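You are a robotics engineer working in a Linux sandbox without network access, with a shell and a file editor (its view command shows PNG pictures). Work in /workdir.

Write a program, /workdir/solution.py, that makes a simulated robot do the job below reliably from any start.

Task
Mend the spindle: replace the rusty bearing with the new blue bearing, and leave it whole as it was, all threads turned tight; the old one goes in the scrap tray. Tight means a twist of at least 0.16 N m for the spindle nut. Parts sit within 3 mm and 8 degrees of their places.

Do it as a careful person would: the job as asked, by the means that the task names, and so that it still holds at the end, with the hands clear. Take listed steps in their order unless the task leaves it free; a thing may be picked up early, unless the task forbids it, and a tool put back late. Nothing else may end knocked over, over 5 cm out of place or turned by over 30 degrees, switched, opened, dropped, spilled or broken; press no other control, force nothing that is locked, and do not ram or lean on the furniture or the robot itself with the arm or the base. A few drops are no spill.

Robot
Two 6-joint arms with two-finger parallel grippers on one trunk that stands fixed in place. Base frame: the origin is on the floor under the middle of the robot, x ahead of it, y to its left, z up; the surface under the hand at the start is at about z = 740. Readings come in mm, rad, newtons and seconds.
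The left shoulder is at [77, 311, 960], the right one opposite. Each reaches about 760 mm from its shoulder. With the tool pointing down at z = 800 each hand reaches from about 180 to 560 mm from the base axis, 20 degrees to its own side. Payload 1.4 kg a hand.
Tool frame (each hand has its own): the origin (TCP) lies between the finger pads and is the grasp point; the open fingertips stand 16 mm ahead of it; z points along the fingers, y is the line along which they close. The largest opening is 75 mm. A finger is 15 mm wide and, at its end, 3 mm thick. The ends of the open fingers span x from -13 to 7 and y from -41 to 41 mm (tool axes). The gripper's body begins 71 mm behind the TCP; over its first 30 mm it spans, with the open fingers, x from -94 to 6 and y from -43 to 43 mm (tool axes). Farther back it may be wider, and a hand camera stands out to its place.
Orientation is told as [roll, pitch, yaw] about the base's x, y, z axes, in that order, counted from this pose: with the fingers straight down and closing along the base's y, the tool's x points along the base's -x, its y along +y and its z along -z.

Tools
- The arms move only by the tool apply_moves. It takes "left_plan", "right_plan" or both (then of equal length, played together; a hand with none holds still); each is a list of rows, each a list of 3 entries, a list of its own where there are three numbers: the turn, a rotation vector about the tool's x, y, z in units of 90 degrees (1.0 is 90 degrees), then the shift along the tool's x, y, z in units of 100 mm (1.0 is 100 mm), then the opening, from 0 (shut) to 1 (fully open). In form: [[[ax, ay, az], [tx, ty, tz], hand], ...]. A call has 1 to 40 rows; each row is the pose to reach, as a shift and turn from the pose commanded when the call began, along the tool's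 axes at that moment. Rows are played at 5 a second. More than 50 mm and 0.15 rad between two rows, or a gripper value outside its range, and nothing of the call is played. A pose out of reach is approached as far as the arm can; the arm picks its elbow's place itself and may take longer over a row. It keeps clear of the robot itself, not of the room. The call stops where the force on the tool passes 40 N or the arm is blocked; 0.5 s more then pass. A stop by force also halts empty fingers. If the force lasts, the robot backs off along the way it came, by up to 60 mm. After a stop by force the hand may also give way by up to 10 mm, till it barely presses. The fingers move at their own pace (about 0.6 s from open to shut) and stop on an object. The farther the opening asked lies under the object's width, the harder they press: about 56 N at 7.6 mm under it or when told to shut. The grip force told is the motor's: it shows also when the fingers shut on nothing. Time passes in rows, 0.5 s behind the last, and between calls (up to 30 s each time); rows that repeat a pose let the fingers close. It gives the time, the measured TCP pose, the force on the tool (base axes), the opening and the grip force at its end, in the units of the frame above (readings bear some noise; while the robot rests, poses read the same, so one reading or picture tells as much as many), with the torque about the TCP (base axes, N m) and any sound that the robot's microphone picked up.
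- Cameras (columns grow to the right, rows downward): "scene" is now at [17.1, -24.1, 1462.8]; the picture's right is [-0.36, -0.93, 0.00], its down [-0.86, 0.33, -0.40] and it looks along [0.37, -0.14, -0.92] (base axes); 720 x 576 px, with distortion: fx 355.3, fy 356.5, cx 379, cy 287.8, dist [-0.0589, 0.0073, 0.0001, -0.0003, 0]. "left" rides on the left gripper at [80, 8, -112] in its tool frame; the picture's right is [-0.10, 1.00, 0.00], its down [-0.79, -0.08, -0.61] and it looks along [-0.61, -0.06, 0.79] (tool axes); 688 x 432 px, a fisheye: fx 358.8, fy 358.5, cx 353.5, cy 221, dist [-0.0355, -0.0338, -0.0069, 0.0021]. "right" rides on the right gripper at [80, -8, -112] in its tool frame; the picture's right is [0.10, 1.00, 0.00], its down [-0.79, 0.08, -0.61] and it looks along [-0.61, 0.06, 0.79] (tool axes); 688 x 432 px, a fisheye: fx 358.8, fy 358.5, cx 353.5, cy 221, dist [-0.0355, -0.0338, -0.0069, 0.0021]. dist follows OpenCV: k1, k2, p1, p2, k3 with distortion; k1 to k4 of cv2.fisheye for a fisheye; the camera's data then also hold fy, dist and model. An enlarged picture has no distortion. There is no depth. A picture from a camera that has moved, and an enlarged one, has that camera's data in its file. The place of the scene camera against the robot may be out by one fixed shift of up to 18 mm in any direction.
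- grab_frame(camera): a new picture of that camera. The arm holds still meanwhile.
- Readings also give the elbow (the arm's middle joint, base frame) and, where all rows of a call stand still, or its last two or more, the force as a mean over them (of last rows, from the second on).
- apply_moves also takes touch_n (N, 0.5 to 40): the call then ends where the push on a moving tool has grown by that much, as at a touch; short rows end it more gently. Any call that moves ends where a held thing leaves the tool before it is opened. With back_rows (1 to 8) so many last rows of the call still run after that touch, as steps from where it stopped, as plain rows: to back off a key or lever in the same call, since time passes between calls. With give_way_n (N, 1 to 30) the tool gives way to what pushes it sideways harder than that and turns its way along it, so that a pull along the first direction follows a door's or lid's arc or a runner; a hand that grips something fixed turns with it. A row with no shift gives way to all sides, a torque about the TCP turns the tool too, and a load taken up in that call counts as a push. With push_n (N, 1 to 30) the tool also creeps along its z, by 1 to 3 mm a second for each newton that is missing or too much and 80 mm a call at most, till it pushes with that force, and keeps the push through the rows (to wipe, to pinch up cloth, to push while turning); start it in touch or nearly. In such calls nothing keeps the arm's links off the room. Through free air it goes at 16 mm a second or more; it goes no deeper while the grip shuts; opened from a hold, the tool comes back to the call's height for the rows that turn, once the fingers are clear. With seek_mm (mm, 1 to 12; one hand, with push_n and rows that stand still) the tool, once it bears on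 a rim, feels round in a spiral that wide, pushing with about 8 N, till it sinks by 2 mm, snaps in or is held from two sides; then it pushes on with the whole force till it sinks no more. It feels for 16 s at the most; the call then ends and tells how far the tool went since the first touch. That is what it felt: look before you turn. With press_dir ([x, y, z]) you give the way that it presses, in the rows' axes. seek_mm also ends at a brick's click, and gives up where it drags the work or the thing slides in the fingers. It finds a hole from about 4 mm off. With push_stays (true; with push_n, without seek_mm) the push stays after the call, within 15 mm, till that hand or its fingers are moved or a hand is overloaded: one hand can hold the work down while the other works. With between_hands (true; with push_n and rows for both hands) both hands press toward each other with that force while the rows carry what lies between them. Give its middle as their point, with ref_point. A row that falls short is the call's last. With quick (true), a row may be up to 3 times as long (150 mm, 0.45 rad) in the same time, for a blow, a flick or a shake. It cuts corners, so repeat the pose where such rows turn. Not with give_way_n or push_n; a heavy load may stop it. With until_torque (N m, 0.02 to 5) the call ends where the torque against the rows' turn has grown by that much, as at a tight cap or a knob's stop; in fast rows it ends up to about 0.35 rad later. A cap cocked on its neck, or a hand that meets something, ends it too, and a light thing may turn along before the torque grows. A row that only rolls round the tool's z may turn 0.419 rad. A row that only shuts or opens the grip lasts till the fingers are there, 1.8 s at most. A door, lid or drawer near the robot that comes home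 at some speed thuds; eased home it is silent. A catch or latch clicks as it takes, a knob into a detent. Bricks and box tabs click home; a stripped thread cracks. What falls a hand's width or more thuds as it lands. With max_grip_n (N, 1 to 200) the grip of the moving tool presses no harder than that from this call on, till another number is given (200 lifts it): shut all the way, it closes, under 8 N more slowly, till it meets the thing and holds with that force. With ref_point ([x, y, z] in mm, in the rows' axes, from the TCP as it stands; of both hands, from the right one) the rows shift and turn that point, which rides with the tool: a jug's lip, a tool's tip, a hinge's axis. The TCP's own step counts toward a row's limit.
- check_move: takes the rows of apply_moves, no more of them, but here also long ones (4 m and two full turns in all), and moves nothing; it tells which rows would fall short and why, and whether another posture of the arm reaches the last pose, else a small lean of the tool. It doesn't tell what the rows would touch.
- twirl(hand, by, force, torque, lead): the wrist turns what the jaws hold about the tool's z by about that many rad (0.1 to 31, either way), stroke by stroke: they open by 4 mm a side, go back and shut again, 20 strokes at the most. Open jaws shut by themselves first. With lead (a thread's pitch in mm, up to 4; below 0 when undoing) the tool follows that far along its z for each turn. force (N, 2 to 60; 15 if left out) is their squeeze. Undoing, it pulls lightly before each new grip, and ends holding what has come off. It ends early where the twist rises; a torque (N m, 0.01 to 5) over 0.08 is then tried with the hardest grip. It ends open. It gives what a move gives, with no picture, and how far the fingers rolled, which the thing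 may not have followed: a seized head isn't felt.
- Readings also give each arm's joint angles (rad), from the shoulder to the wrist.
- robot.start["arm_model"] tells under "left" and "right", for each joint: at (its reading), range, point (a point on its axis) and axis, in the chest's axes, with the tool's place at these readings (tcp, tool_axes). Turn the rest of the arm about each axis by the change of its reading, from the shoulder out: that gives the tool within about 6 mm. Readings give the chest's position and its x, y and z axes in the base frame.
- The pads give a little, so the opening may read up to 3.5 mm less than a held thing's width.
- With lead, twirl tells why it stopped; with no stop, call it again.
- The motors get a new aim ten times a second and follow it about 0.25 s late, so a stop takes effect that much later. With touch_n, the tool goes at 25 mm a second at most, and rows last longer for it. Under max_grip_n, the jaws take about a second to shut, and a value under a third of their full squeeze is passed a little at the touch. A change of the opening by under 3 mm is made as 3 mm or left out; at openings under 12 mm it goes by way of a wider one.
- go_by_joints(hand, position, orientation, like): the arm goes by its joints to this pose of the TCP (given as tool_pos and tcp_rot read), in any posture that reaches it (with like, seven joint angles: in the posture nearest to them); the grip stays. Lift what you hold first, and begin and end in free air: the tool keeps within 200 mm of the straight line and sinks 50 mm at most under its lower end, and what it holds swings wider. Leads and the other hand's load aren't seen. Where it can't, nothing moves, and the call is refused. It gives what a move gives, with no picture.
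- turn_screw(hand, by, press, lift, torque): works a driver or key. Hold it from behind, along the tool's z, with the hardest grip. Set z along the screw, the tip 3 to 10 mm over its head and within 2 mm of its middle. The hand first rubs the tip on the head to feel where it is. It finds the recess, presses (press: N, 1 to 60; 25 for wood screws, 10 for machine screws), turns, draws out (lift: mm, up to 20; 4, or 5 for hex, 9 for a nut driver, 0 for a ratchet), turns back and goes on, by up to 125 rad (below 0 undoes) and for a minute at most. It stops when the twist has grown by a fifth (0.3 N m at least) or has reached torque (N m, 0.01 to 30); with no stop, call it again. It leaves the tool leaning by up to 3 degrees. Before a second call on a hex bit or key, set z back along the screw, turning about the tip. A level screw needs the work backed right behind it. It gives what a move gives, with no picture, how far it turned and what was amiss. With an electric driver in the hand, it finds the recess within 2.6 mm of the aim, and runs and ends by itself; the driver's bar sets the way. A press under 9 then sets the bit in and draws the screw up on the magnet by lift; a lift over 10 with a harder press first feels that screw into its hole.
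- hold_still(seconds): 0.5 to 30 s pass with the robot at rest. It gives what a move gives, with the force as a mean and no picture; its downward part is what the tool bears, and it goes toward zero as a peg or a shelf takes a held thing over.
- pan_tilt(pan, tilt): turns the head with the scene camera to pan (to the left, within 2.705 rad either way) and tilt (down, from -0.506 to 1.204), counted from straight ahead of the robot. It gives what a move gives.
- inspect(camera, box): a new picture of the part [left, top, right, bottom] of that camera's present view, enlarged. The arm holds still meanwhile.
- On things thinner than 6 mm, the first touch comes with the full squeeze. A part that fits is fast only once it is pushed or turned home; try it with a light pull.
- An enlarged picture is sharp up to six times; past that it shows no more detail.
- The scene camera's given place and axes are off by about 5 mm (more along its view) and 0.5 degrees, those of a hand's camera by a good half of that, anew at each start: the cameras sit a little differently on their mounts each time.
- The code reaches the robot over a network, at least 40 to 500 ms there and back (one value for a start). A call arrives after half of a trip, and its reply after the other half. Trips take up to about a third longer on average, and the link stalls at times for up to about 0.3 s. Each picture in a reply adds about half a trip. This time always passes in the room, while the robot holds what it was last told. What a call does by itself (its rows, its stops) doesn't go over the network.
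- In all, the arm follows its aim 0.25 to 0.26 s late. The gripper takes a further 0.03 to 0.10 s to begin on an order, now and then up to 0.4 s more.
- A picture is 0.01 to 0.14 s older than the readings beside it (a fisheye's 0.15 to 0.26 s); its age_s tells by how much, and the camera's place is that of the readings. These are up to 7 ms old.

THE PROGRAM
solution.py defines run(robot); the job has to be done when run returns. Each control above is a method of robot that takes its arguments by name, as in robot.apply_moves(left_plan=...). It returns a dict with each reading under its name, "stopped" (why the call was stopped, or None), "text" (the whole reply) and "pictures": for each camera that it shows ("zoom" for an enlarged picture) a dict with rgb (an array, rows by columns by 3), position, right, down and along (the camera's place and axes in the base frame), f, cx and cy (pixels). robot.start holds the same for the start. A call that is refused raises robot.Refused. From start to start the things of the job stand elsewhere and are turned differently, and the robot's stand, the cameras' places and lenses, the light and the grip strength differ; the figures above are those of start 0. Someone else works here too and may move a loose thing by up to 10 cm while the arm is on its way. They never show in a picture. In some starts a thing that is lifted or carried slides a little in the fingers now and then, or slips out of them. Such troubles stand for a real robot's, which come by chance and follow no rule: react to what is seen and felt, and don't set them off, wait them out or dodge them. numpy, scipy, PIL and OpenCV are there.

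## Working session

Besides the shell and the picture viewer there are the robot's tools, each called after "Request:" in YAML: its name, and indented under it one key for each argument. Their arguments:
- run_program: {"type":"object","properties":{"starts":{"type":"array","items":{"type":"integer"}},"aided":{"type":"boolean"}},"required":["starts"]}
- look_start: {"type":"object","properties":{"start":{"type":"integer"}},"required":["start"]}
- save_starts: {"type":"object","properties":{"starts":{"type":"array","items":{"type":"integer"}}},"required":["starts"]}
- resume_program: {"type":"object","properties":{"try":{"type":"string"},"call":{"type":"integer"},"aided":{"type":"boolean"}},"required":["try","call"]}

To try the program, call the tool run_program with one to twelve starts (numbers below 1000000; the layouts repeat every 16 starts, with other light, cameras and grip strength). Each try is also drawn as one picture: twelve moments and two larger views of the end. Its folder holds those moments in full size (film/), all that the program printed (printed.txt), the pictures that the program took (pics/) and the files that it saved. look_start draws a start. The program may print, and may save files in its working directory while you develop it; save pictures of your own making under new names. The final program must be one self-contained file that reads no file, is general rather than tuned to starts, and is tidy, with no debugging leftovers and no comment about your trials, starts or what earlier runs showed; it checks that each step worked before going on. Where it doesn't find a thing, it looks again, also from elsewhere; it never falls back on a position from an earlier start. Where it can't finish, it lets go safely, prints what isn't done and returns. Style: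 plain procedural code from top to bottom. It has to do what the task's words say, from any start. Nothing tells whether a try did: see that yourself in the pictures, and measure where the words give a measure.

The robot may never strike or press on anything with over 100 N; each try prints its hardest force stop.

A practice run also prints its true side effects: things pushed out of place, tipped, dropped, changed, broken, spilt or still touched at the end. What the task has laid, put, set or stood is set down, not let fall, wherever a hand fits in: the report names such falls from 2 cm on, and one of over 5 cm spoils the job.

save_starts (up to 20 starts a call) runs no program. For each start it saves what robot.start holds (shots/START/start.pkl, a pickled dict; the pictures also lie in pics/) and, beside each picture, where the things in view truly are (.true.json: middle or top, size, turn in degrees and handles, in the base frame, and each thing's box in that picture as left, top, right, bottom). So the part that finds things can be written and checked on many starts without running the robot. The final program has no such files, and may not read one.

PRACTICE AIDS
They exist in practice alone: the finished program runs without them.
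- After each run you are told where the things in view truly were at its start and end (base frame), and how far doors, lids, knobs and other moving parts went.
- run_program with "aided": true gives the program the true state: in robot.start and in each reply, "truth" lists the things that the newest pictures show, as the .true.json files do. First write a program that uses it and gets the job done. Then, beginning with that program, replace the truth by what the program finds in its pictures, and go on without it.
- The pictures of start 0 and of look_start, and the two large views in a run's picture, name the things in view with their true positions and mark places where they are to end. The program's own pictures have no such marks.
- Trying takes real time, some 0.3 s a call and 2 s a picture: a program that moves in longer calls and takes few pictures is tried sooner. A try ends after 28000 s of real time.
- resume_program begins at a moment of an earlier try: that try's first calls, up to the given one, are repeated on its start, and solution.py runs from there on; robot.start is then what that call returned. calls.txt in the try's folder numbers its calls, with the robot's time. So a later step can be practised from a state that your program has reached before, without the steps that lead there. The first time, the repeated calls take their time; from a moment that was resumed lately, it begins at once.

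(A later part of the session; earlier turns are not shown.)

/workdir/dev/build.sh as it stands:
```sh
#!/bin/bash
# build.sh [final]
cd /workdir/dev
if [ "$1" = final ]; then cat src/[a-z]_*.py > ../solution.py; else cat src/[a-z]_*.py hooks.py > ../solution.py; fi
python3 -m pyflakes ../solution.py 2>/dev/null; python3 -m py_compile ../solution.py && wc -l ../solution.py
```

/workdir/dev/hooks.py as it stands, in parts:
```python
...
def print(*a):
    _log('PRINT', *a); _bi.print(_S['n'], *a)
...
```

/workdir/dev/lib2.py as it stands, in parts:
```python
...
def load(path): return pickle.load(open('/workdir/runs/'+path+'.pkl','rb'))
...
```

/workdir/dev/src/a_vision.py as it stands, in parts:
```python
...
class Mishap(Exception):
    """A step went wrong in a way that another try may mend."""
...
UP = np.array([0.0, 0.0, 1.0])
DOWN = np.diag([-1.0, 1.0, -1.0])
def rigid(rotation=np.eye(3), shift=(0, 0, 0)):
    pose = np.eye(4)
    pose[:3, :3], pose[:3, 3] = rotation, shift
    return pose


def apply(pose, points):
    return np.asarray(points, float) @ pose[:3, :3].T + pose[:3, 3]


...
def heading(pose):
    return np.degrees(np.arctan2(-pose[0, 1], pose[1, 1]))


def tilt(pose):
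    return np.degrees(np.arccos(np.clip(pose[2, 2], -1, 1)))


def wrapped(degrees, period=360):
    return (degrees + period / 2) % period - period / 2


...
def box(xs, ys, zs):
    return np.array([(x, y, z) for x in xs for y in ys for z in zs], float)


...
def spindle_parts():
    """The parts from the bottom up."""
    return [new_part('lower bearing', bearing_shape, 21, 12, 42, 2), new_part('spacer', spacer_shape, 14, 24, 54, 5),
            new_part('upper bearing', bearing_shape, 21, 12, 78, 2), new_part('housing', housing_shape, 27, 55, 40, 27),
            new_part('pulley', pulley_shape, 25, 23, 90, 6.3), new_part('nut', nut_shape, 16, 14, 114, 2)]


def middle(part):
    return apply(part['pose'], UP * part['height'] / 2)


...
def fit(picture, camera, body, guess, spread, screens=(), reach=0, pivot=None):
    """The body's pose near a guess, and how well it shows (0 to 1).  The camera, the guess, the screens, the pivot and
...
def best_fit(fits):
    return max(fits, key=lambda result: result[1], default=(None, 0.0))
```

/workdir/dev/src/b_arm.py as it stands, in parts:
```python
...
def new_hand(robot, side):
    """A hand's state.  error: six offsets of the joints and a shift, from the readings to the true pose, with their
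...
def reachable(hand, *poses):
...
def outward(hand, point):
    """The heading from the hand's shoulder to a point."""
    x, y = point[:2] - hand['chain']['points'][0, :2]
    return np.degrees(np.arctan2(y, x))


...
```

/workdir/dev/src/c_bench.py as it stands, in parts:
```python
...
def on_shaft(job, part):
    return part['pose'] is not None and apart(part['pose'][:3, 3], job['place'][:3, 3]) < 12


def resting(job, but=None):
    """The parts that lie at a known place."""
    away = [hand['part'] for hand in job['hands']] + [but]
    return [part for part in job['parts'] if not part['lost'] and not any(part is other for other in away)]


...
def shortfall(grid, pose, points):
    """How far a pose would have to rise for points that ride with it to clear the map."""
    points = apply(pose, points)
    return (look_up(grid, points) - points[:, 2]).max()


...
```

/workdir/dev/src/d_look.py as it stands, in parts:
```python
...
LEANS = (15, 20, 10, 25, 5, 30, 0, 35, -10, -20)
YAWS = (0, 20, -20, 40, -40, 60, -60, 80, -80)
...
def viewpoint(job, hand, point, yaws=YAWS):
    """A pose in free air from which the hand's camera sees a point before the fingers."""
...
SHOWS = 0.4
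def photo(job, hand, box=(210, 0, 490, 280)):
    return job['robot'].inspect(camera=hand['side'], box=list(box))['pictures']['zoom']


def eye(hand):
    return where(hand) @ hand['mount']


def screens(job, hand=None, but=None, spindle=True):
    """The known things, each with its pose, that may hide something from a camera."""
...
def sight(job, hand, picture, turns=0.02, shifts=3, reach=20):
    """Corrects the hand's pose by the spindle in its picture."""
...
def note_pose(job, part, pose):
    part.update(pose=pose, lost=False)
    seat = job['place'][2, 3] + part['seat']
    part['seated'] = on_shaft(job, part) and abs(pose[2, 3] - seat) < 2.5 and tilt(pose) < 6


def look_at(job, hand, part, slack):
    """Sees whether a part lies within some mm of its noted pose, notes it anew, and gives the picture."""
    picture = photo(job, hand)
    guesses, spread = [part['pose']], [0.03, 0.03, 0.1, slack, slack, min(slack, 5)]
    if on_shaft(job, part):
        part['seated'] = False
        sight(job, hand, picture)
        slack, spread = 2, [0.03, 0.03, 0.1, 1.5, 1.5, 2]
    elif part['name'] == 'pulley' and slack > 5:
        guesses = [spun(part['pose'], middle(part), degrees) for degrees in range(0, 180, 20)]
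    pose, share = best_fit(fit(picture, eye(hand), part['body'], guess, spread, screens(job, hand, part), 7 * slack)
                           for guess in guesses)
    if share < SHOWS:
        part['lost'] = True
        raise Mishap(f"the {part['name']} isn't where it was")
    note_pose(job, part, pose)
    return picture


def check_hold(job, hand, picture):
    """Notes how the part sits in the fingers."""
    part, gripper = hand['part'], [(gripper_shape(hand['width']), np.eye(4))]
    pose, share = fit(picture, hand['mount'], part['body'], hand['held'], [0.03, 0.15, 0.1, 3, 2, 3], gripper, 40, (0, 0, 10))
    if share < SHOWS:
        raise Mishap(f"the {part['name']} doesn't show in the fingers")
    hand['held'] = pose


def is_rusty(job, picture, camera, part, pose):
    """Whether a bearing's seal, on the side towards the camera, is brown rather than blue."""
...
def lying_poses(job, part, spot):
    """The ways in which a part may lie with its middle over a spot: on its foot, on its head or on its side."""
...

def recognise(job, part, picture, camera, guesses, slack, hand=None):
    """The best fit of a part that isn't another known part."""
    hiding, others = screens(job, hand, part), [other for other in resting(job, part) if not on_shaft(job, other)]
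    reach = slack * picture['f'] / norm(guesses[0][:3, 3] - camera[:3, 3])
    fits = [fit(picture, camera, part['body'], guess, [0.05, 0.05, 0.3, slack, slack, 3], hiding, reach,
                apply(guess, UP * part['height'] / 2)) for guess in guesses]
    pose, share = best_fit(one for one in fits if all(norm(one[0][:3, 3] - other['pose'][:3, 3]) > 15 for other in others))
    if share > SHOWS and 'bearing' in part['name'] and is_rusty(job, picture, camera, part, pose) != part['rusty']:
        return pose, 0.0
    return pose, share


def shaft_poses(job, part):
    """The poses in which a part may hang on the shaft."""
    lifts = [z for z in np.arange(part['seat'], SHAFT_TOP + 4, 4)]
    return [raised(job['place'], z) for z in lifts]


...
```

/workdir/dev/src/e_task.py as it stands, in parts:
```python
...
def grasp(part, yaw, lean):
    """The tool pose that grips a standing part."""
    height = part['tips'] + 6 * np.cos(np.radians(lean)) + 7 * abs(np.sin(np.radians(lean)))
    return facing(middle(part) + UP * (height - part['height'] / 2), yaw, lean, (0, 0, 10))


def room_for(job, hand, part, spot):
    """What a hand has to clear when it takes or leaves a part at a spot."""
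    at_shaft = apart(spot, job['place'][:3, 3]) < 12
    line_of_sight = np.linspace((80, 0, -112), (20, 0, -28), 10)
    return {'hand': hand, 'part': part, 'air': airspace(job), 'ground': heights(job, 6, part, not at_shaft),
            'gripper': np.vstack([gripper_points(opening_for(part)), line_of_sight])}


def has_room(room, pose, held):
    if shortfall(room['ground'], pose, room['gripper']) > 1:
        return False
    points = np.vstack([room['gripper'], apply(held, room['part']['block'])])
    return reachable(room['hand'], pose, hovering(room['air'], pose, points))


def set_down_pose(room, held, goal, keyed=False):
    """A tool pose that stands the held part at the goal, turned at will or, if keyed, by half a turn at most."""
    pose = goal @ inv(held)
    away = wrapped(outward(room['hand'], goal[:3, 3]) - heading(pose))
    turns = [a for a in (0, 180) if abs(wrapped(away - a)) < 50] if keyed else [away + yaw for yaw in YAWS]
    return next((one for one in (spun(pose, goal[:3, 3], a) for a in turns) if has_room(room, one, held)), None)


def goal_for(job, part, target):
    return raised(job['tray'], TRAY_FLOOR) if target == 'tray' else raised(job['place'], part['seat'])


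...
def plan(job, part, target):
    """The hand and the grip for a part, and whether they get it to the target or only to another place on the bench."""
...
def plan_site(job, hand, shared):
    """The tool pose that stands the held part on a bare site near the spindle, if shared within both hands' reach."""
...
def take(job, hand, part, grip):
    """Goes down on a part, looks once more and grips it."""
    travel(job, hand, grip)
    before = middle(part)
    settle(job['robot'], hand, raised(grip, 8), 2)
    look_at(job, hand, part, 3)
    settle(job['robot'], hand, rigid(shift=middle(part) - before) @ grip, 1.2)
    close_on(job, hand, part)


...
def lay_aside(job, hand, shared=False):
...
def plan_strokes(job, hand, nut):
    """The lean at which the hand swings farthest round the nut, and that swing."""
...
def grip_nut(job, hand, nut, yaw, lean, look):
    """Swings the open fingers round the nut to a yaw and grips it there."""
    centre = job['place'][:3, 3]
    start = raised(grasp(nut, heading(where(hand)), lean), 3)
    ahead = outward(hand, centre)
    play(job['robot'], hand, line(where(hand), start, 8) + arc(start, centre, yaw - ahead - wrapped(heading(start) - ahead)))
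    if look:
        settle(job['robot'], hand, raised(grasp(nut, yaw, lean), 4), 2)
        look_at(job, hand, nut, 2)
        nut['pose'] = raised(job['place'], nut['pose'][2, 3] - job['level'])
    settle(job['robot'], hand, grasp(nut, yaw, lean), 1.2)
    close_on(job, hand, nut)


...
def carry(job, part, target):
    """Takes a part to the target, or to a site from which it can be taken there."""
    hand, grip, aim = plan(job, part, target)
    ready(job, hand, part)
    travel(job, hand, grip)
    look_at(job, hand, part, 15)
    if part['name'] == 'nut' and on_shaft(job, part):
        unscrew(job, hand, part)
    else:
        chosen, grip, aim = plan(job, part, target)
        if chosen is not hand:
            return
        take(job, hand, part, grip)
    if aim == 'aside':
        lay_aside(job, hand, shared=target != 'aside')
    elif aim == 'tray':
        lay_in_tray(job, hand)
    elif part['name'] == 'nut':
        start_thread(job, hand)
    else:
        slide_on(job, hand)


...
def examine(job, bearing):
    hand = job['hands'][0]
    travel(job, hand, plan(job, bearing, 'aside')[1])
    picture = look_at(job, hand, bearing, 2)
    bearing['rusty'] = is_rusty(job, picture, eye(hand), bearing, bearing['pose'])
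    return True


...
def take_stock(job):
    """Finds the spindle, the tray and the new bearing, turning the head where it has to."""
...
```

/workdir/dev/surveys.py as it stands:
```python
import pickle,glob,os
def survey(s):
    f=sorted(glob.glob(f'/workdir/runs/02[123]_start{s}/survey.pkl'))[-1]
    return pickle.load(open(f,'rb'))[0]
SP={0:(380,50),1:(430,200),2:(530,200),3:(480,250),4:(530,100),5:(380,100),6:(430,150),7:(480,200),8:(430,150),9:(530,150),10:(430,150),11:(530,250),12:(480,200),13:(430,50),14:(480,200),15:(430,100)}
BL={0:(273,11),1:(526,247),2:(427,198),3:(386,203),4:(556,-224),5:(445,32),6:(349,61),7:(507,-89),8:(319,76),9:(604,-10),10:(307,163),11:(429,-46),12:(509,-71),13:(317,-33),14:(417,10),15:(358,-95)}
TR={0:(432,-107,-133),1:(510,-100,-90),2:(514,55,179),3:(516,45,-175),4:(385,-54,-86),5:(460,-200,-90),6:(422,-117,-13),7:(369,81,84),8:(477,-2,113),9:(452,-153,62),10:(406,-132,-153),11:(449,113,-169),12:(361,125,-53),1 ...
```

```bash
cd /workdir/dev && cat > t_plan.py <<'E'
import sys,time,glob,pickle
exec(''.join(open(f).read() for f in sorted(glob.glob('/workdir/dev/src/[a-z]_*.py'))))
from surveys import survey as stored, SP, BL, TR
np.set_printoptions(precision=0,suppress=True,linewidth=170)
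class R:
    def inspect(self,camera,box):
        c=np.array([(box[0]+box[2])/2,(box[1]+box[3])/2])
        for i,b in ((4,(240,200,480,392)),(2,(60,120,420,408)),(3,(300,120,660,408))):
            if b[0]+35<c[0]<b[2]-35 and b[1]+35<c[1]<b[3]-35: return {'pictures':{'zoom':self.p[i]}}
        return {'pictures':{'zoom':self.p[1]}}
    def grab_frame(self,camera): return {'pictures':{'scene':self.p[0]}}
    def pan_tilt(self,**k): pass
def eul(T): return Rotation.from_matrix(T[:3,:3]@DOWN).as_euler('xyz',degrees=True)
def mk(s):
    r=R(); r.p=stored(s); r.start=pickle.load(open(f'/workdir/shots/{s}/start.pkl','rb'))
    parts=spindle_parts()
    for p in parts: p['seated']=True
    job={'robot':r,'hands':[new_hand(r,x) for x in ('left','right')],'parts':parts,'place':None,'tray':None,'bench':None}
    for h in job['hands']: h['parked']=True
    new=take_stock(job)
    return job,new
if __name__=='__main__':
  for s in map(int,sys.argv[1:]):
    t=time.time(); job,new=mk(s); L=job['hands'][0]
    print('==',s,'new',None if new['lost'] else middle(new)[:2]-BL[s],'strokes',plan_strokes(job,L,job['parts'][5]),'views',[viewpoint(job,h,job['place'][:3,3]+60*UP) is not None for h in job['hands']])
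    if new['lost']: new['pose']=rigid(shift=(*BL[s],job['level'])); new['lost']=False
    out=[]
    def do(p,target):
        for k in range(3):
            h,g,aim=plan(job,p,target); h['part']=p; h['held']=inv(g)@p['pose']; p['seated']=False
            if aim=='aside': q=plan_site(job,h,target!='aside'); p['pose']=q@h['held']
            else: p['pose']=goal_for(job,p,target)
            h['part']=None
            out.append(f"{p['name'][:3]}:{h['side'][0]}{wrapped(heading(g)-outward(h,g[:3,3])):.0f}/{-eul(g)[1]:.0f}>"+(str(p['pose'][:2,3]) if aim=='aside' else aim[0]))
            if aim==target: return
    try:
        for p in job['parts'][5:0:-1]: do(p,'aside')
        do(job['parts'][0],'tray'); new['seat']=42
        for p in [new]+job['parts'][1:6]: do(p,'spindle')
    except Unfinished as e: out.append(str(e))
    print('  ',' '.join(out),round(time.time()-t))
E
python3 t_plan.py 0 1 2 3 4 5 6 7 > /tmp/o1 2>&1 & python3 t_plan.py 8 9 10 11 12 13 14 15 > /tmp/o2 2>&1; wait; cat /tmp/o1 /tmp/o2
```

```text
== 0 new [-5. -0.] strokes (90, 11) views [True, True]
   nut:l0/15>[360. 170.] pul:l0/15>[434. 168.] hou:l0/15>[484. 100.] upp:l0/15>[376. 242.] spa:l0/15>[288. 150.] low:l0/20>t new:l-20/15>s spa:l-20/15>s upp:l0/15>s hou:l0/15>s pul:l0/15>s nut:l0/15>s 5
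== 1 new [1. 3.] strokes (90, 11) views [True, True]
   nut:l0/15>[394. 322.] pul:l0/15>[334. 276.] hou:l0/15>[468. 322.] upp:l0/15>[338. 372.] spa:l0/15>[334. 132.] low:l0/30>t there's no room to lay the new bearing down 5
== 2 new [  8. -11.] strokes (90, 11) views [True, True]
   nut:l0/15>[438. 276.] pul:l0/15>[508. 306.] hou:l0/15>[438. 352.] upp:l0/15>[590. 304.] spa:l0/15>[518. 388.] low:l0/15>t new:l0/15>s spa:l0/15>s upp:l0/15>s hou:l0/15>s pul:l0/15>s nut:l0/15>s 4
== 3 new [17.  1.] strokes (90, 11) views [True, True]
   nut:l0/15>[400. 324.] pul:l0/15>[460. 370.] hou:l0/15>[542. 370.] upp:l0/15>[604. 306.] spa:l0/15>[382. 398.] low:l0/15>t new:l0/20>s spa:l0/15>s upp:l0/15>s hou:l0/15>s pul:l0/15>s nut:l0/20>s 4
== 4 new [-2.  4.] strokes (75, 25) views [True, True]
   nut:l0/15>[492. 220.] pul:l0/15>[430. 174.] hou:l0/15>[566. 220.] upp:l0/15>[430. 264.] spa:l0/15>[508. 292.] low:l0/15>t new:r0/15>[496. -16.] new:l0/15>s spa:l0/15>s upp:l0/15>s hou:l0/15>s pul:l0/15>s nut:l0/15>s 6
== 5 new [-7. -4.] strokes (90, 11) views [True, True]
   nut:l0/15>[368. 216.] pul:l0/15>[442. 210.] hou:l0/15>[310. 264.] upp:l0/15>[394. 286.] spa:l0/15>[280. 184.] low:l0/15>[310. -18.] low:r0/15>t new:l20/15>s spa:l-20/10>s upp:l0/15>s hou:l0/10>s pul:l0/15>s nut:l0/15>s 9
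== 6 new [ 2. -3.] strokes (90, 11) views [True, True]
   nut:l0/15>[408. 264.] pul:l0/15>[336. 218.] hou:l0/15>[482. 264.] upp:l0/15>[342. 300.] spa:l0/15>[414. 338.] low:l0/20>t new:l0/15>s spa:l0/15>s upp:l0/15>s hou:l0/15>s pul:l0/15>s nut:l0/15>s 4
== 7 new [-5.  3.] strokes (90, 11) views [True, True]
   nut:l0/15>[378. 286.] pul:l0/15>[444. 322.] hou:l0/15>[378. 374.] upp:l0/15>[526. 334.] spa:l0/15>[484.  84.] low:l0/15>t new:l0/25>s spa:l0/15>s upp:l0/20>s hou:l0/15>s pul:l0/15>s nut:l0/20>s 4
== 8 new [10.  2.] strokes (90, 11) views [True, True]
   nut:l0/15>[414. 270.] pul:l0/15>[344. 224.] hou:l0/15>[488. 270.] upp:l0/15>[348. 306.] spa:l0/15>[548. 208.] low:l0/15>t new:l0/15>s spa:l0/15>s upp:l0/15>s hou:l0/15>s pul:l0/15>s nut:l0/15>s 6
== 9 new [-4. -2.] strokes (90, 11) views [True, True]
   nut:l0/15>[428. 228.] pul:l0/15>[494. 264.] hou:l0/15>[576. 266.] upp:l0/15>[426. 312.] spa:l0/15>[428.  74.] low:l0/30>t new:l0/35>s spa:l0/15>s upp:l0/15>s hou:l0/15>s pul:l0/15>s nut:l0/15>s 5
== 10 new [ 3. 12.] strokes (90, 11) views [True, True]
   nut:l0/15>[406. 280.] pul:l0/15>[336. 252.] hou:l0/15>[480. 280.] upp:l0/15>[354. 334.] spa:l0/15>[540. 218.] low:l0/20>t new:l0/15>s spa:l0/15>s upp:l0/15>s hou:l0/15>s pul:l0/15>s nut:l0/15>s 5
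== 11 new [  5. -10.] strokes (90, 11) views [True, True]
   nut:l0/15>[438. 312.] pul:l0/15>[498. 358.] hou:l0/15>[416. 240.] upp:l0/15>[580. 358.] spa:l0/15>[418. 384.] low:l0/15>t new:l0/15>s spa:l0/15>s upp:l0/15>s hou:l0/15>s pul:l0/15>s nut:l0/20>s 4
== 12 new [10.  9.] strokes (90, 11) views [True, True]
   nut:l0/15>[388. 282.] pul:l0/15>[450. 326.] hou:l0/15>[532. 328.] upp:l0/15>[384. 378.] spa:l0/15>[592. 266.] low:l0/15>t new:l0/25>s spa:l0/15>s upp:l0/15>s hou:l0/15>s pul:l0/15>s nut:l0/15>s 5
== 13 new [ 4. -3.] strokes (90, 11) views [True, True]
   nut:l0/15>[416. 166.] pul:l0/15>[344. 142.] hou:l0/15>[490. 164.] upp:l0/15>[366. 222.] spa:l0/15>[544.  94.] low:l0/25>t new:l0/15>s spa:l0/15>s upp:l0/15>s hou:l0/15>s pul:l0/15>s nut:l0/15>s 4
== 14 new [-6. -5.] strokes (90, 11) views [True, True]
   nut:l0/15>[380. 278.] pul:l0/15>[446. 314.] hou:l0/15>[528. 312.] upp:l0/15>[380. 366.] spa:l0/15>[376. 124.] low:l0/15>[456.  76.] low:r0/20>t new:l0/15>s spa:l0/15>s upp:l0/15>s hou:l0/15>s pul:l0/15>s nut:l0/20>s 10
== 15 new [5. 3.] strokes (90, 11) views [True, True]
   nut:l0/15>[406. 220.] pul:l0/15>[336. 174.] hou:l0/15>[480. 222.] upp:l0/15>[340. 256.] spa:l0/15>[412. 294.] low:l0/15>[334.  36.] low:r0/15>t new:l0/15>s spa:l0/15>s upp:l0/15>s hou:l0/15>s pul:l0/15>s nut:l0/15>s 10
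```

```bash
cd /workdir/dev && cat > /tmp/t.py <<'E'
import sys; sys.path.insert(0,'/workdir/dev')
from t_plan import *
job,new=mk(1); L=job['hands'][0]; new['seat']=42
for p in job['parts'][:6]: p['lost']=True
spot=middle(new); here=room_for(job,L,new,spot); there=room_for(job,L,new,job['place'][:3,3])
print(spot-job['place'][:3,3], outward(L,spot))
for lean in sorted(LEANS):
    row=[]
    for yaw in sorted(YAWS):
        g=grasp(new,outward(L,spot)+yaw,lean); held=inv(g)@new['pose']
        row.append(f"{shortfall(here['ground'],g,here['gripper']):4.0f}{'R' if reachable(L,g) else '-'}{'H' if has_room(here,g,held) else '-'}{'S' if set_down_pose(there,held,goal_for(job,new,'spindle')) is not None else '-'}")
    print(f'{lean:4d}',*row)
E
python3 /tmp/t.py
```

```text
[95. 47. 21.] -6.080308443338035
 -20  -17RH-  -17---  -17---  -17---  -17---  -17---  -17---  -17---  -17RH-
 -10  -16RH-  -16R--  -16---  -16---  -16---  -16---  -16---  -16R--  -16RH-
   0  -16RH-  -16RH-  -16RH-  -16RH-  -16RH-   -0RH-   -0RH-  -16RH-  -16RH-
   5  -16RH-  -16RH-  -16RH-  -16RH-  -16RH-    8R--    8R--  -16RH-  -16RH-
  10  -16RH-  -16RH-  -16RH-  -16RH-  -16RH-   17R--   17R--  -16RH-  -16RH-
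  15  -16RH-  -16RH-  -16RH-  -16RH-  -16RH-   25R--   25R--  -16RH-  -16RH-
  20  -16RH-  -16RH-  -16RH-  -16RH-  -16RH-   31R--   31R--  -16RH-  -16RH-
  25  -16RH-  -16RH-  -16RH-  -16RH-  -16RH-   40R--   40R--  -16RH-  -16RH-
  30  -16RH-  -16RH-  -16RH-    4R--  -16RH-   45R--   45R--  -16RH-    8R--
  35  -16RH-  -16RH-  -16RH-   18R--  -16RH-   55R--   55R--  -16RH-   22R--
```

```bash
cd /workdir/dev && python3 - <<'E'
d=open('src/d_look.py').read()
old=d[d.index('def look_at('):d.index('def check_hold(')]
new='''def look_at(job, hand, part, close=True):
    """Notes a part's pose anew from the hand's picture, which it gives.  Unless the noted pose is known to be close,
    the part may lie some way off and otherwise."""
    picture = photo(job, hand)
    if on_shaft(job, part):
        part['seated'] = False
        sight(job, hand, picture)
        pose, share = fit(picture, eye(hand), part['body'], part['pose'], [0.03, 0.03, 0.1, 1.5, 1.5, 2],
                          screens(job, hand, part), 15)
    elif close:
        pose, share = fit(picture, eye(hand), part['body'], part['pose'], [0.03, 0.03, 0.1, 3, 3, 3],
                          screens(job, hand, part), 25)
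    else:
        pose, share = recognise(job, part, picture, eye(hand), [part['pose']] + lying_poses(job, part, middle(part)), 30, hand)
    if share < SHOWS:
        part['lost'] = True
        raise Mishap(f"the {part['name']} isn't where it was")
    note_pose(job, part, pose)
    return picture


'''
d=d.replace(old,new)
old=d[d.index('def recognise('):d.index('def shaft_poses(')]
new='''def recognise(job, part, picture, camera, guesses, slack, hand=None):
    """The best fit of a part that isn't another known part.  A part on its side has to show more clearly."""
    hiding, others = screens(job, hand, part), [other for other in resting(job, part) if not on_shaft(job, other)]
    reach = slack * picture['f'] / norm(guesses[0][:3, 3] - camera[:3, 3])
    fits = []
    for guess in guesses:
        pose, share = fit(picture, camera, part['body'], guess, [0.04, 0.04, 0.3, slack, slack, 4], hiding, reach,
                          apply(guess, UP * part['height'] / 2))
        if all(norm(pose[:3, 3] - other['pose'][:3, 3]) > 15 for other in others):
            fits.append((pose, share * (0.85 if 45 < tilt(pose) < 135 else 1)))
    pose, share = best_fit(fits)
    if share > SHOWS and 'bearing' in part['name'] and is_rusty(job, picture, camera, part, pose) != part['rusty']:
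        return pose, 0.0
    return pose, share


'''
d=d.replace(old,new)
open('src/d_look.py','w').write(d)
e=open('src/e_task.py').read()
e=e.replace("look_at(job, hand, part, 3)","look_at(job, hand, part)").replace("look_at(job, hand, nut, 2)","look_at(job, hand, nut)").replace("look_at(job, hand, part, 15)","look_at(job, hand, part, close=False)").replace("look_at(job, hand, bearing, 2)","look_at(job, hand, bearing)")
e=e.replace("lay_aside(job, hand, shared=target != 'aside')","lay_aside(job, hand, shared=target == 'tray' or hand is not job['hands'][0])")
open('src/e_task.py','w').write(e)
E
python3 t_plan.py 1; ./build.sh
```

```text
== 1 new [2. 3.] strokes (90, 11) views [True, True]
   nut:l0/15>[394. 322.] pul:l0/15>[334. 276.] hou:l0/15>[468. 322.] upp:l0/15>[338. 372.] spa:l0/15>[334. 132.] low:l0/30>t new:l0/15>s spa:l0/15>s upp:l0/15>s hou:l0/15>s pul:l0/15>s nut:l0/15>s 5
1587 ../solution.py
```

Request:
run_program:
  starts: [8]
  aided: true

```text
start 8: the program ran to its end; ended at 1442 s after 457 calls; force stops 0; side effects: none; picture: runs/024_start8/film.png
truly, at the start (base frame, mm): blue bearing middle [319.0, 76.0, 746.0], turned 3.0 degrees; spindle housing middle [430.0, 150.0, 807.0], turned -90.0 degrees; belt pulley middle [430.0, 150.0, 841.0], turned -90.0 degrees; spindle nut middle [430.0, 150.0, 861.0], turned -90.0 degrees; scrap tray top [477.0, -2.0, 744.0], turned 113.0 degrees; scrap tray middle [477.0, -2.0, 753.0], turned 113.0 degrees
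truly, at the end (base frame, mm): blue bearing middle [430.0, 150.0, 788.0], turned 35.0 degrees; bearing spacer middle [430.0, 150.0, 806.0], turned -93.0 degrees; spindle housing middle [430.0, 150.0, 807.0], turned -85.0 degrees; belt pulley middle [430.0, 150.0, 841.0], turned -90.0 degrees; spindle nut middle [430.0, 150.0, 861.0], turned -15.0 degrees; rusty bearing middle [473.0, 14.0, 750.0], turned -103.0 degrees; scrap tray top [477.0, -2.0, 744.0], turned 112.0 degrees
215 Trying again: the new bearing isn't where it was
457 The spindle is mended.
calls 457 clock 1442.0 real 1002 cpu 54
```

View /workdir/runs/024_start8/film.png

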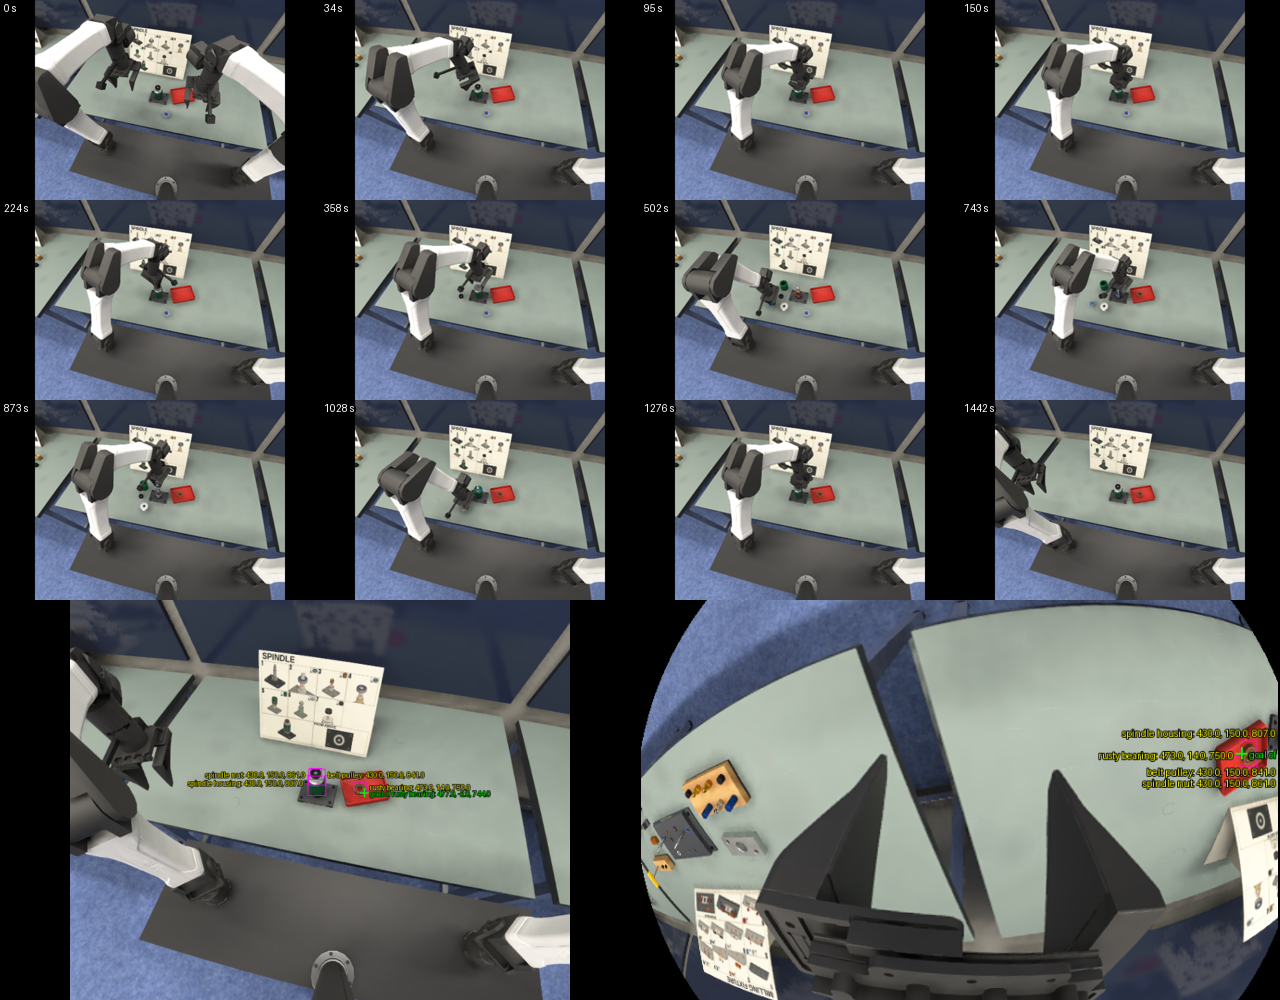

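```bash
cd /workdir/runs/024_start8; grep -v "truth" log.txt | cut -c1-170 | head -150
```

```text
   5    7.7  survey 
   9    7.7   is_rusty False
   9    7.7   recognise new bearing 0.69 [-112.1  -74.1   -0.4] tilt 0
   9    7.7   recognise new bearing 0.24 [408.3 347.2  21.3] tilt 90
   9    7.7   is_rusty True
   9    7.7   recognise new bearing 0.00 [ 10.3 -61.1  20.7] tilt 89
   9    7.7   note_pose new bearing [-112.1  -74.1   -0.4] tilt 0.4 yaw 0.0 seated False
   9    7.7  carry nut aside
   9    7.7   plan left [ -2.4   0.9 133.3] [  0.  -15.  -21.2] aside
   9    7.7   calibrate left
  10   21.5    travel l [-67.9  26.9 185.4] [ -0.  -14.8 -21.2] w75.1 tw-0.02
  11   21.5      fit calibrate 0.92 shift [-6.5 -1.9  5.8] turn [ 0.1  0.  -0.1]
  12   21.5      fit sight 0.78 shift [-10.7 -10.9 -13.6] turn [-1.8 -0.6 -0.6]
  13   27.4    travel l [-69.9 -23.  185.5] [  0.  -14.8  18.6] w75.1 tw-0.02
  14   27.4      fit sight 0.81 shift [-0.1 -1.1  0.4] turn [-0.1 -0.  -0. ]
  15   34.0    travel l [-35.5  63.8 185.8] [ -0.1 -14.9 -61.5] w75.1 tw0.01
  16   34.0      fit sight 0.77 shift [ 0.7  1.  -1. ] turn [-0.1 -0.1  0.1]
  17   36.8   jaws l [-35.8  62.8 186.8] [ -0.2 -14.8 -61.6] w54.0 tw0.0
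  18   41.3   travel l [ -3.6   0.6 152.7] [ -0.1 -14.7 -21.3] w54.0 tw-0.04
  19   41.3     fit sight 0.79 shift [ 0.3 -0.8  1.4] turn [ 0.1 -0.2 -0.1]
  19   41.3     fit look_at 0.81 shift [-0.2  0.1  0.2] turn [-0.1 -0.1  0. ]
  19   41.3   note_pose nut [ -0.2   0.1 114.2] tilt 0.2 yaw -0.2 seated True
  19   41.3   unscrew left nut
  19   41.3    plan_strokes (90, 11)
  20   48.2    travel l [  0.    1.6 153.6] [  -0.2  -11.  -111.5] w54.0 tw0.01
  22   52.7    settle n1 miss [ 1.4 -0.8  1.5] l [ -0.9   2.7 135.7] [  -0.4  -10.9 -111.4] w54.0 tw0.01
  23   52.7      fit sight 0.74 shift [1.2 1.4 0.5] turn [-0.   0.1  0.2]
  23   52.7      fit look_at 0.78 shift [ 0.4  0.2 -0.1] turn [ 0.1  0.3 -0. ]
  23   52.7    note_pose nut [  0.2   0.3 114.1] tilt 0.2 yaw -0.2 seated True
  25   59.6    settle n2 miss [ 0.9  1.  -0.4] l [ -0.2   0.7 133.5] [  -0.1  -11.1 -111.2] w54.0 tw-0.02
  26   61.5    jaws l [ -0.2  -0.  133.5] [   0.   -11.1 -111.2] w30.7 tw-0.02
  27   67.8    play False l [ -1.2  -0.9 134.2] [  0.2 -11.   68.2] w30.3 tw-0.11 foot [ -1.1  -0.3 114.8] tilt 0.3 yaw 179.3
  28   69.3    jaws l [ -1.4  -1.2 134.4] [  0.2 -10.9  68.1] w54.4 tw0.01
  30   79.0    settle n1 miss [-0.1  0.6 -0.1] l [  0.8   1.1 134.1] [  -0.2  -10.9 -111.1] w54.4 tw-0.05
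  31   81.1    jaws l [  0.6   1.1 133.8] [  -0.2  -11.  -111.1] w30.3 tw-0.06
  32   87.4    play False l [ -1.6  -2.3 134.8] [  0.1 -10.7  68.3] w30.3 tw-0.05 foot [ -1.2  -1.1 115.6] tilt 0.3 yaw 179.2
  33   88.9    jaws l [ -1.9  -3.2 134.8] [  0.1 -10.7  68.1] w54.4 tw-0.02
  37  104.7    settle n3 miss [-0.7 -0.2  0.1] l [  1.4   2.  134.8] [   0.1  -11.1 -111.1] w54.4 tw0.01
  38  106.9    jaws l [  0.7   1.8 135.1] [  -0.1  -11.  -111.2] w30.3 tw0.0
  39  113.2    play False l [ -1.5  -2.  135.4] [  0.1 -11.2  68.4] w30.3 tw-0.05 foot [ -0.6   0.3 116.5] tilt 0.1 yaw 179.3
  40  114.7    jaws l [ -1.4  -3.6 135.7] [ -0.  -11.1  68.3] w53.6 tw0.0
  42  124.3    settle n1 miss [-0.5 -0.4 -0.3] l [  1.2   2.2 136. ] [   0.   -11.  -111.1] w53.6 tw0.01
  43  126.4    jaws l [  1.    2.3 136. ] [  -0.1  -11.  -111.1] w30.3 tw0.01
  44  132.7    play False l [ -2.2  -2.7 136.4] [ -0.1 -11.1  68.4] w30.3 tw-0.07 foot [ -1.2  -0.4 117.1] tilt 0.1 yaw 179.3
  45  134.3    jaws l [ -2.1  -3.9 136.8] [ -0.1 -10.9  68.2] w53.6 tw0.0
  47  143.9    settle n1 miss [ 0.6 -0.7  0.6] l [  0.1   2.5 140. ] [  -0.1  -10.9 -111.1] w53.6 tw0.02
  48  143.9      fit sight 0.73 shift [-0.4  0.5 -0.3] turn [-0.1  0.2  0.2]
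  48  143.9      fit look_at 0.71 shift [-0.1 -0.2 -0.5] turn [-0.3  0.3  0. ]
  48  143.9    note_pose nut [ -0.1  -0.2 117. ] tilt 0.4 yaw -0.2 seated False
  49  147.7    settle n1 miss [-0.6 -0.2 -0.5] l [  1.3   1.9 136.6] [   0.3  -10.9 -111.2] w53.6 tw0.03
  50  149.8    jaws l [  0.9   1.9 136.6] [   0.2  -10.9 -111.2] w30.3 tw0.0
  51  156.1    play False l [ -1.8  -3.8 137.1] [  0.2 -10.5  68.2] w30.3 tw-0.09 foot [ -1.   -1.8 117.6] tilt 0.4 yaw 179.2
  52  157.6    jaws l [ -2.2  -4.6 137.2] [  0.2 -10.5  68.2] w53.6 tw0.04
  54  167.2    settle n1 miss [ 0.5 -0.2  1.6] l [  0.2   1.9 135.3] [  -0.1  -10.9 -111.1] w53.6 tw0.05
  55  169.3    jaws l [  0.7   1.4 135.7] [   0.1  -10.9 -111.2] w30.3 tw-0.02
  56  175.6    play False l [ -1.9  -3.3 136.3] [  0.4 -10.9  68.2] w30.3 tw-0.06 foot [ -1.3  -1.4 118.9] tilt 0.5 yaw 179.2
  57  177.1    jaws l [ -2.   -3.9 136.2] [  0.3 -10.9  68.1] w53.6 tw-0.04
  61  192.9    settle n3 miss [ 0.9 -1.1  0.5] l [ -0.2   2.8 137.3] [  -0.2  -11.  -111.1] w53.6 tw0.03
  62  195.0    jaws l [  0.8   1.6 139.7] [  -0.1  -11.1 -111.1] w30.3 tw0.0
  63  201.3    play False l [ -1.5  -3.  140.4] [  0.1 -10.8  68.1] w30.3 tw-0.1 foot [ -0.6  -0.6 121.8] tilt 0.4 yaw 179.0
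  64  202.8    jaws l [ -1.8  -3.9 140.6] [  0.1 -10.7  67.9] w54.4 tw-0.04
  66  212.5    settle n1 miss [-0.6  0.3 -1.3] l [  1.3   1.4 140. ] [   0.2  -11.  -111.5] w54.4 tw0.0
  67  214.6    jaws l [  0.7   1.3 140.9] [   0.   -10.9 -111.3] w30.3 tw-0.02
  68  220.9    play False l [ -1.8  -3.4 141.7] [  0.2 -10.5  68.5] w30.3 tw-0.05 foot [ -1.2  -1.8 121.4] tilt 0.5 yaw 179.7
  69  224.4    comes_off False l [ -2.3  -4.3 142.8] [  1.  -10.3  68.2] w30.3 tw0.0 foot [ -2.   -2.7 122.5] tilt 1.1 yaw 179.6
  70  225.9    jaws l [ -2.8  -5.1 142.1] [  1.1 -10.3  68. ] w54.4 tw0.01
  72  235.5    settle n1 miss [-0.3  0.   0.8] l [  1.    1.7 142.8] [   0.   -10.9 -111.1] w54.4 tw-0.02
  73  235.5      fit sight 0.73 shift [-0.3 -0.8  0.3] turn [-0.1  0.1 -0.1]
  73  235.5      fit look_at 0.77 shift [-0.1 -0.4 -0.1] turn [-0.3  0.2  0. ]
  73  235.5    note_pose nut [ -0.1  -0.4 120.4] tilt 0.4 yaw -0.2 seated False
  74  239.3    settle n1 miss [-0.1 -0.2 -0.2] l [  0.7   2.  139.7] [   0.  -11. -111.] w54.4 tw-0.01
  75  241.4    jaws l [  0.3   1.5 139.7] [  -0.1  -10.9 -111. ] w30.3 tw-0.02
  76  247.7    play False l [ -1.8  -2.9 140.4] [  0.3 -10.9  68. ] w30.3 tw-0.08 foot [ -1.1  -0.9 121.2] tilt 0.3 yaw 178.9
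  77  251.2    comes_off False l [ -2.7  -3.2 141.3] [  0.9 -10.9  68. ] w30.3 tw0.03 foot [ -2.2  -1.1 122. ] tilt 0.9 yaw 178.9
  78  252.7    jaws l [ -2.7  -3.7 140.8] [  0.8 -10.9  68. ] w54.4 tw-0.02
  81  265.4    settle n2 miss [ 0.2 -0.9  0.4] l [  0.5   2.6 140. ] [  -0.1  -11.1 -111.3] w54.4 tw0.05
  82  267.5    jaws l [  0.7   2.2 140.2] [  -0.   -11.1 -111.3] w30.3 tw0.0
  83  273.8    play False l [ -1.5  -2.3 140.8] [  0.2 -11.1  68.4] w30.3 tw-0.09 foot [ -0.6   0.2 122.1] tilt 0.3 yaw 179.5
  84  277.3    comes_off False l [ -2.   -2.8 141.5] [  0.8 -11.   68.4] w30.3 tw0.04 foot [ -1.2  -0.2 122.8] tilt 0.9 yaw 179.6
  85  278.8    jaws l [ -2.3  -3.2 141.1] [  0.9 -11.   68.4] w54.4 tw0.04
  87  288.4    settle n1 miss [ 0.7 -0.6 -0.5] l [ -0.    2.4 141.7] [   0.   -11.  -111.3] w54.4 tw0.02
  88  290.5    jaws l [  0.8   1.8 141.6] [   0.2  -11.1 -111.4] w30.3 tw-0.03
  89  296.8    play False l [ -1.6  -3.1 142.2] [  0.2 -10.9  68.1] w30.3 tw-0.11 foot [ -0.8  -1.1 122.7] tilt 0.2 yaw 179.2
  90  300.4    comes_off False l [ -1.9  -3.2 143.2] [  0.9 -10.8  68. ] w30.3 tw-0.04 foot [ -1.4  -1.1 123.8] tilt 0.9 yaw 179.2
  91  301.8    jaws l [ -2.2  -3.2 143.4] [  1.  -10.8  68. ] w54.4 tw0.02
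  93  311.4    settle n1 miss [-0.7 -0.5  0.2] l [  1.4   2.2 141.9] [   0.1  -10.8 -111. ] w54.4 tw0.04
  94  313.5    jaws l [  0.9   2.4 142.1] [  -0.1  -10.8 -111.1] w30.3 tw0.0
  95  319.8    play False l [ -1.9  -2.5 142.4] [  0.1 -10.7  68.3] w30.3 tw-0.07 foot [ -1.   -0.1 123.5] tilt 0.2 yaw 179.1
  96  323.3    comes_off True l [ -3.4  -2.7 149. ] [  0.8 -10.6  68. ] w30.3 tw0.02 foot [ -2.7  -0.3 130.2] tilt 0.7 yaw 179.0
  96  323.3   lay_aside left
  97  326.9    travel l [ -3.6  -2.9 153.1] [  0.9 -10.6  68. ] w30.3 tw-0.01 foot [ -3.   -0.5 134.3] tilt 0.8 yaw 179.0
  98  326.9      fit check_hold 0.82 shift [-0.4  0.   0.7] turn [-0. -1.  0.]
  99  333.5    travel l [-29.6 117.6  81.9] [ 0.1 -9.6 -5. ] w30.3 tw-0.05 foot [-26.9 117.4  62.4] tilt 0.2 yaw 105.8
 100  333.5    looks_bare True
 100  333.5    set_down left
 101  338.2     settle n1 miss [1.3 0.2 1.3] l [-31.4 118.   30.2] [ 0.1 -9.4 -5. ] w30.3 tw-0.02 foot [-28.8 117.8  10.7] tilt 0.4 yaw 105.8
 103  345.4     touch_down n2 l [-27.3 118.3  18.1] [  0.4 -10.2  -4.9] w30.3 tw0.01 foot [-24.4 118.2  -1.4] tilt 0.5 yaw 105.9
 103  345.4     leave left
 104  346.9      jaws l [-28.1 118.4  18.5] [  0.4 -10.   -4.9] w53.6 tw0.04
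 106  350.4        fit look_at 0.82 shift [0.2 0.4 0.5] turn [-0. -0. -0.]
 106  350.4      note_pose nut [-24.2 118.6  -0.9] tilt 0.5 yaw 105.9 seated False
 106  350.4  carry pulley aside
 106  350.4   plan left [ -2.4   0.9 113.6] [  0.  -15.  -21.2] aside
 107  352.4   jaws l [-29.1 117.6  37. ] [ 0.2 -9.8 -5. ] w71.4 tw-0.01
 108  357.7   travel l [ -2.2   0.6 137.9] [ -0.1 -14.7 -21.2] w71.4 tw0.0
 109  357.7     fit sight 0.79 shift [-1.3 -0.9 -0.4] turn [ 0.1 -0.1 -0.2]
 109  357.7     fit look_at 0.79 shift [ 0.1 -0.1 -0.2] turn [ 0.  -0.  -0.4]
 109  357.7   note_pose pulley [ 0.1 -0.1 89.8] tilt 0.0 yaw -0.6 seated True
 109  357.7   plan left [ -2.3   0.9 113.4] [  0.  -15.  -21.2] aside
 109  357.7   take left pulley
 110  362.1    travel l [ -3.    1.  137.2] [ -0.2 -14.6 -21.3] w71.4 tw-0.03
 112  368.5    settle n2 miss [0.3 0.4 0.9] l [ -2.6   0.4 120.4] [ -0.1 -14.9 -21.2] w71.4 tw0.03
 113  368.5      fit sight 0.79 shift [ 0.3  0.6 -0.2] turn [ 0.1 -0.1  0. ]
 113  368.5      fit look_at 0.87 shift [0.1 0.1 0. ] turn [-0.1 -0.   0.1]
 113  368.5    note_pose pulley [ 0.1 -0.  89.8] tilt 0.1 yaw -0.5 seated True
 115  375.3    settle n2 miss [0.3 0.  0.5] l [ -2.6   0.9 112.9] [  0.1 -15.  -21.3] w71.4 tw-0.01
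 116  377.3    jaws l [ -2.7   0.9 112.9] [  0.1 -15.  -21.3] w48.5 tw0.04
 116  377.3   lay_aside left
 117  381.6    travel l [ -5.2   2.3 154. ] [  0.2 -14.5 -21.3] w48.5 tw0.04 foot [ -2.8   1.4 130.8] tilt 0.4 yaw -0.5
 118  381.6      fit check_hold 0.81 shift [ 0.1 -0.   0.1] turn [-0.1 -0.  -0. ]
 119  388.1    travel l [-100.6   72.8   87. ] [ -0.1 -14.7 -15. ] w48.5 tw-0.02 foot [-98.   72.   63.8] tilt 0.2 yaw 5.9
 120  388.1    looks_bare True
 120  388.1    set_down left
 121  392.7     settle n1 miss [ 2.  -0.2  1. ] l [-102.1   73.    34.2] [ -0.  -14.6 -15. ] w48.5 tw-0.02 foot [-99.5  72.2  11. ] tilt 0.3 yaw 5.8
 123  400.0     touch_down n2 l [-99.6  73.6  21.9] [ -0.1 -14.8 -15. ] w48.5 tw0.01 foot [-96.9  72.8  -1.3] tilt 0.1 yaw 5.8
 123  400.0     leave left
 124  401.4      jaws l [-99.8  74.6  22.3] [ -0.1 -14.7 -14.9] w71.8 tw0.0
 126  404.9        fit look_at 0.67 shift [ 0.1 -0.3  0.6] turn [ 0.2 -0.1  0. ]
 126  404.9      note_pose pulley [-96.8  72.5  -0.7] tilt 0.2 yaw 5.8 seated False
 126  404.9  carry housing aside
 126  404.9   plan left [-2.4  0.9 84.3] [  0.  -15.  -21.2] aside
 127  406.8   jaws l [-99.7  73.9  41.4] [ -0.2 -14.6 -14.8] w74.7 tw-0.01
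 128  412.1   travel l [ -4.9   2.3 119.8] [ -0.  -14.6 -21.1] w74.7 tw-0.02
 129  412.1     fit sight 0.80 shift [-0.  -0.3  0.1] turn [ 0.  -0.2 -0.1]
 129  412.1     fit look_at 0.78 shift [ 0.3 -0.2 -0.3] turn [-0.   0.1  0. ]
 129  412.1   note_pose housing [ 0.3 -0.2 39.7] tilt 0.1 yaw -0.2 seated True
 129  412.1   plan left [-2.   0.7 83.9] [  0.  -15.  -21.2] aside
 129  412.1   take left housing
 130  416.5    travel l [ -4.5   1.6 120.6] [ -0.  -14.7 -21.4] w74.7 tw-0.05
 131  420.2    settle n1 miss [ 0.7 -0.2  1.3] l [-2.7  1.  90.6] [ -0.1 -14.9 -21.4] w74.7 tw0.0
 132  420.2      fit sight 0.76 shift [ 0.3  0.1 -0.2] turn [ 0.  -0.1 -0. ]
 132  420.2      fit look_at 0.84 shift [ 0. -0.  0.] turn [-0. -0.  0.]
 132  420.2    note_pose housing [ 0.4 -0.2 39.7] tilt 0.1 yaw -0.2 seated True
 134  426.9    settle n2 miss [1.  0.1 1.4] l [-3.   0.7 82.5] [ -0.  -14.7 -21.3] w74.7 tw0.01
 135  428.9    jaws l [-2.9  0.6 82.5] [ -0.  -14.7 -21.2] w53.3 tw0.02
 135  428.9   lay_aside left
 136  434.2    travel l [ -4.6   1.5 173. ] [  0.1 -14.2 -21.1] w53.3 tw0.0 foot [ -1.7   0.4 130.1] tilt 0.6 yaw -0.0
 137  434.2      fit check_hold 0.80 shift [0.2 0.  0.2] turn [-0.   0.1  0.1]
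 138  440.8    travel l [ 43.2 118.2 102.2] [ -0.  -13.8  -4.1] w53.3 tw-0.01 foot [ 45.9 118.   59.1] tilt 1.1 yaw 16.9
 139  440.8    looks_bare True
```

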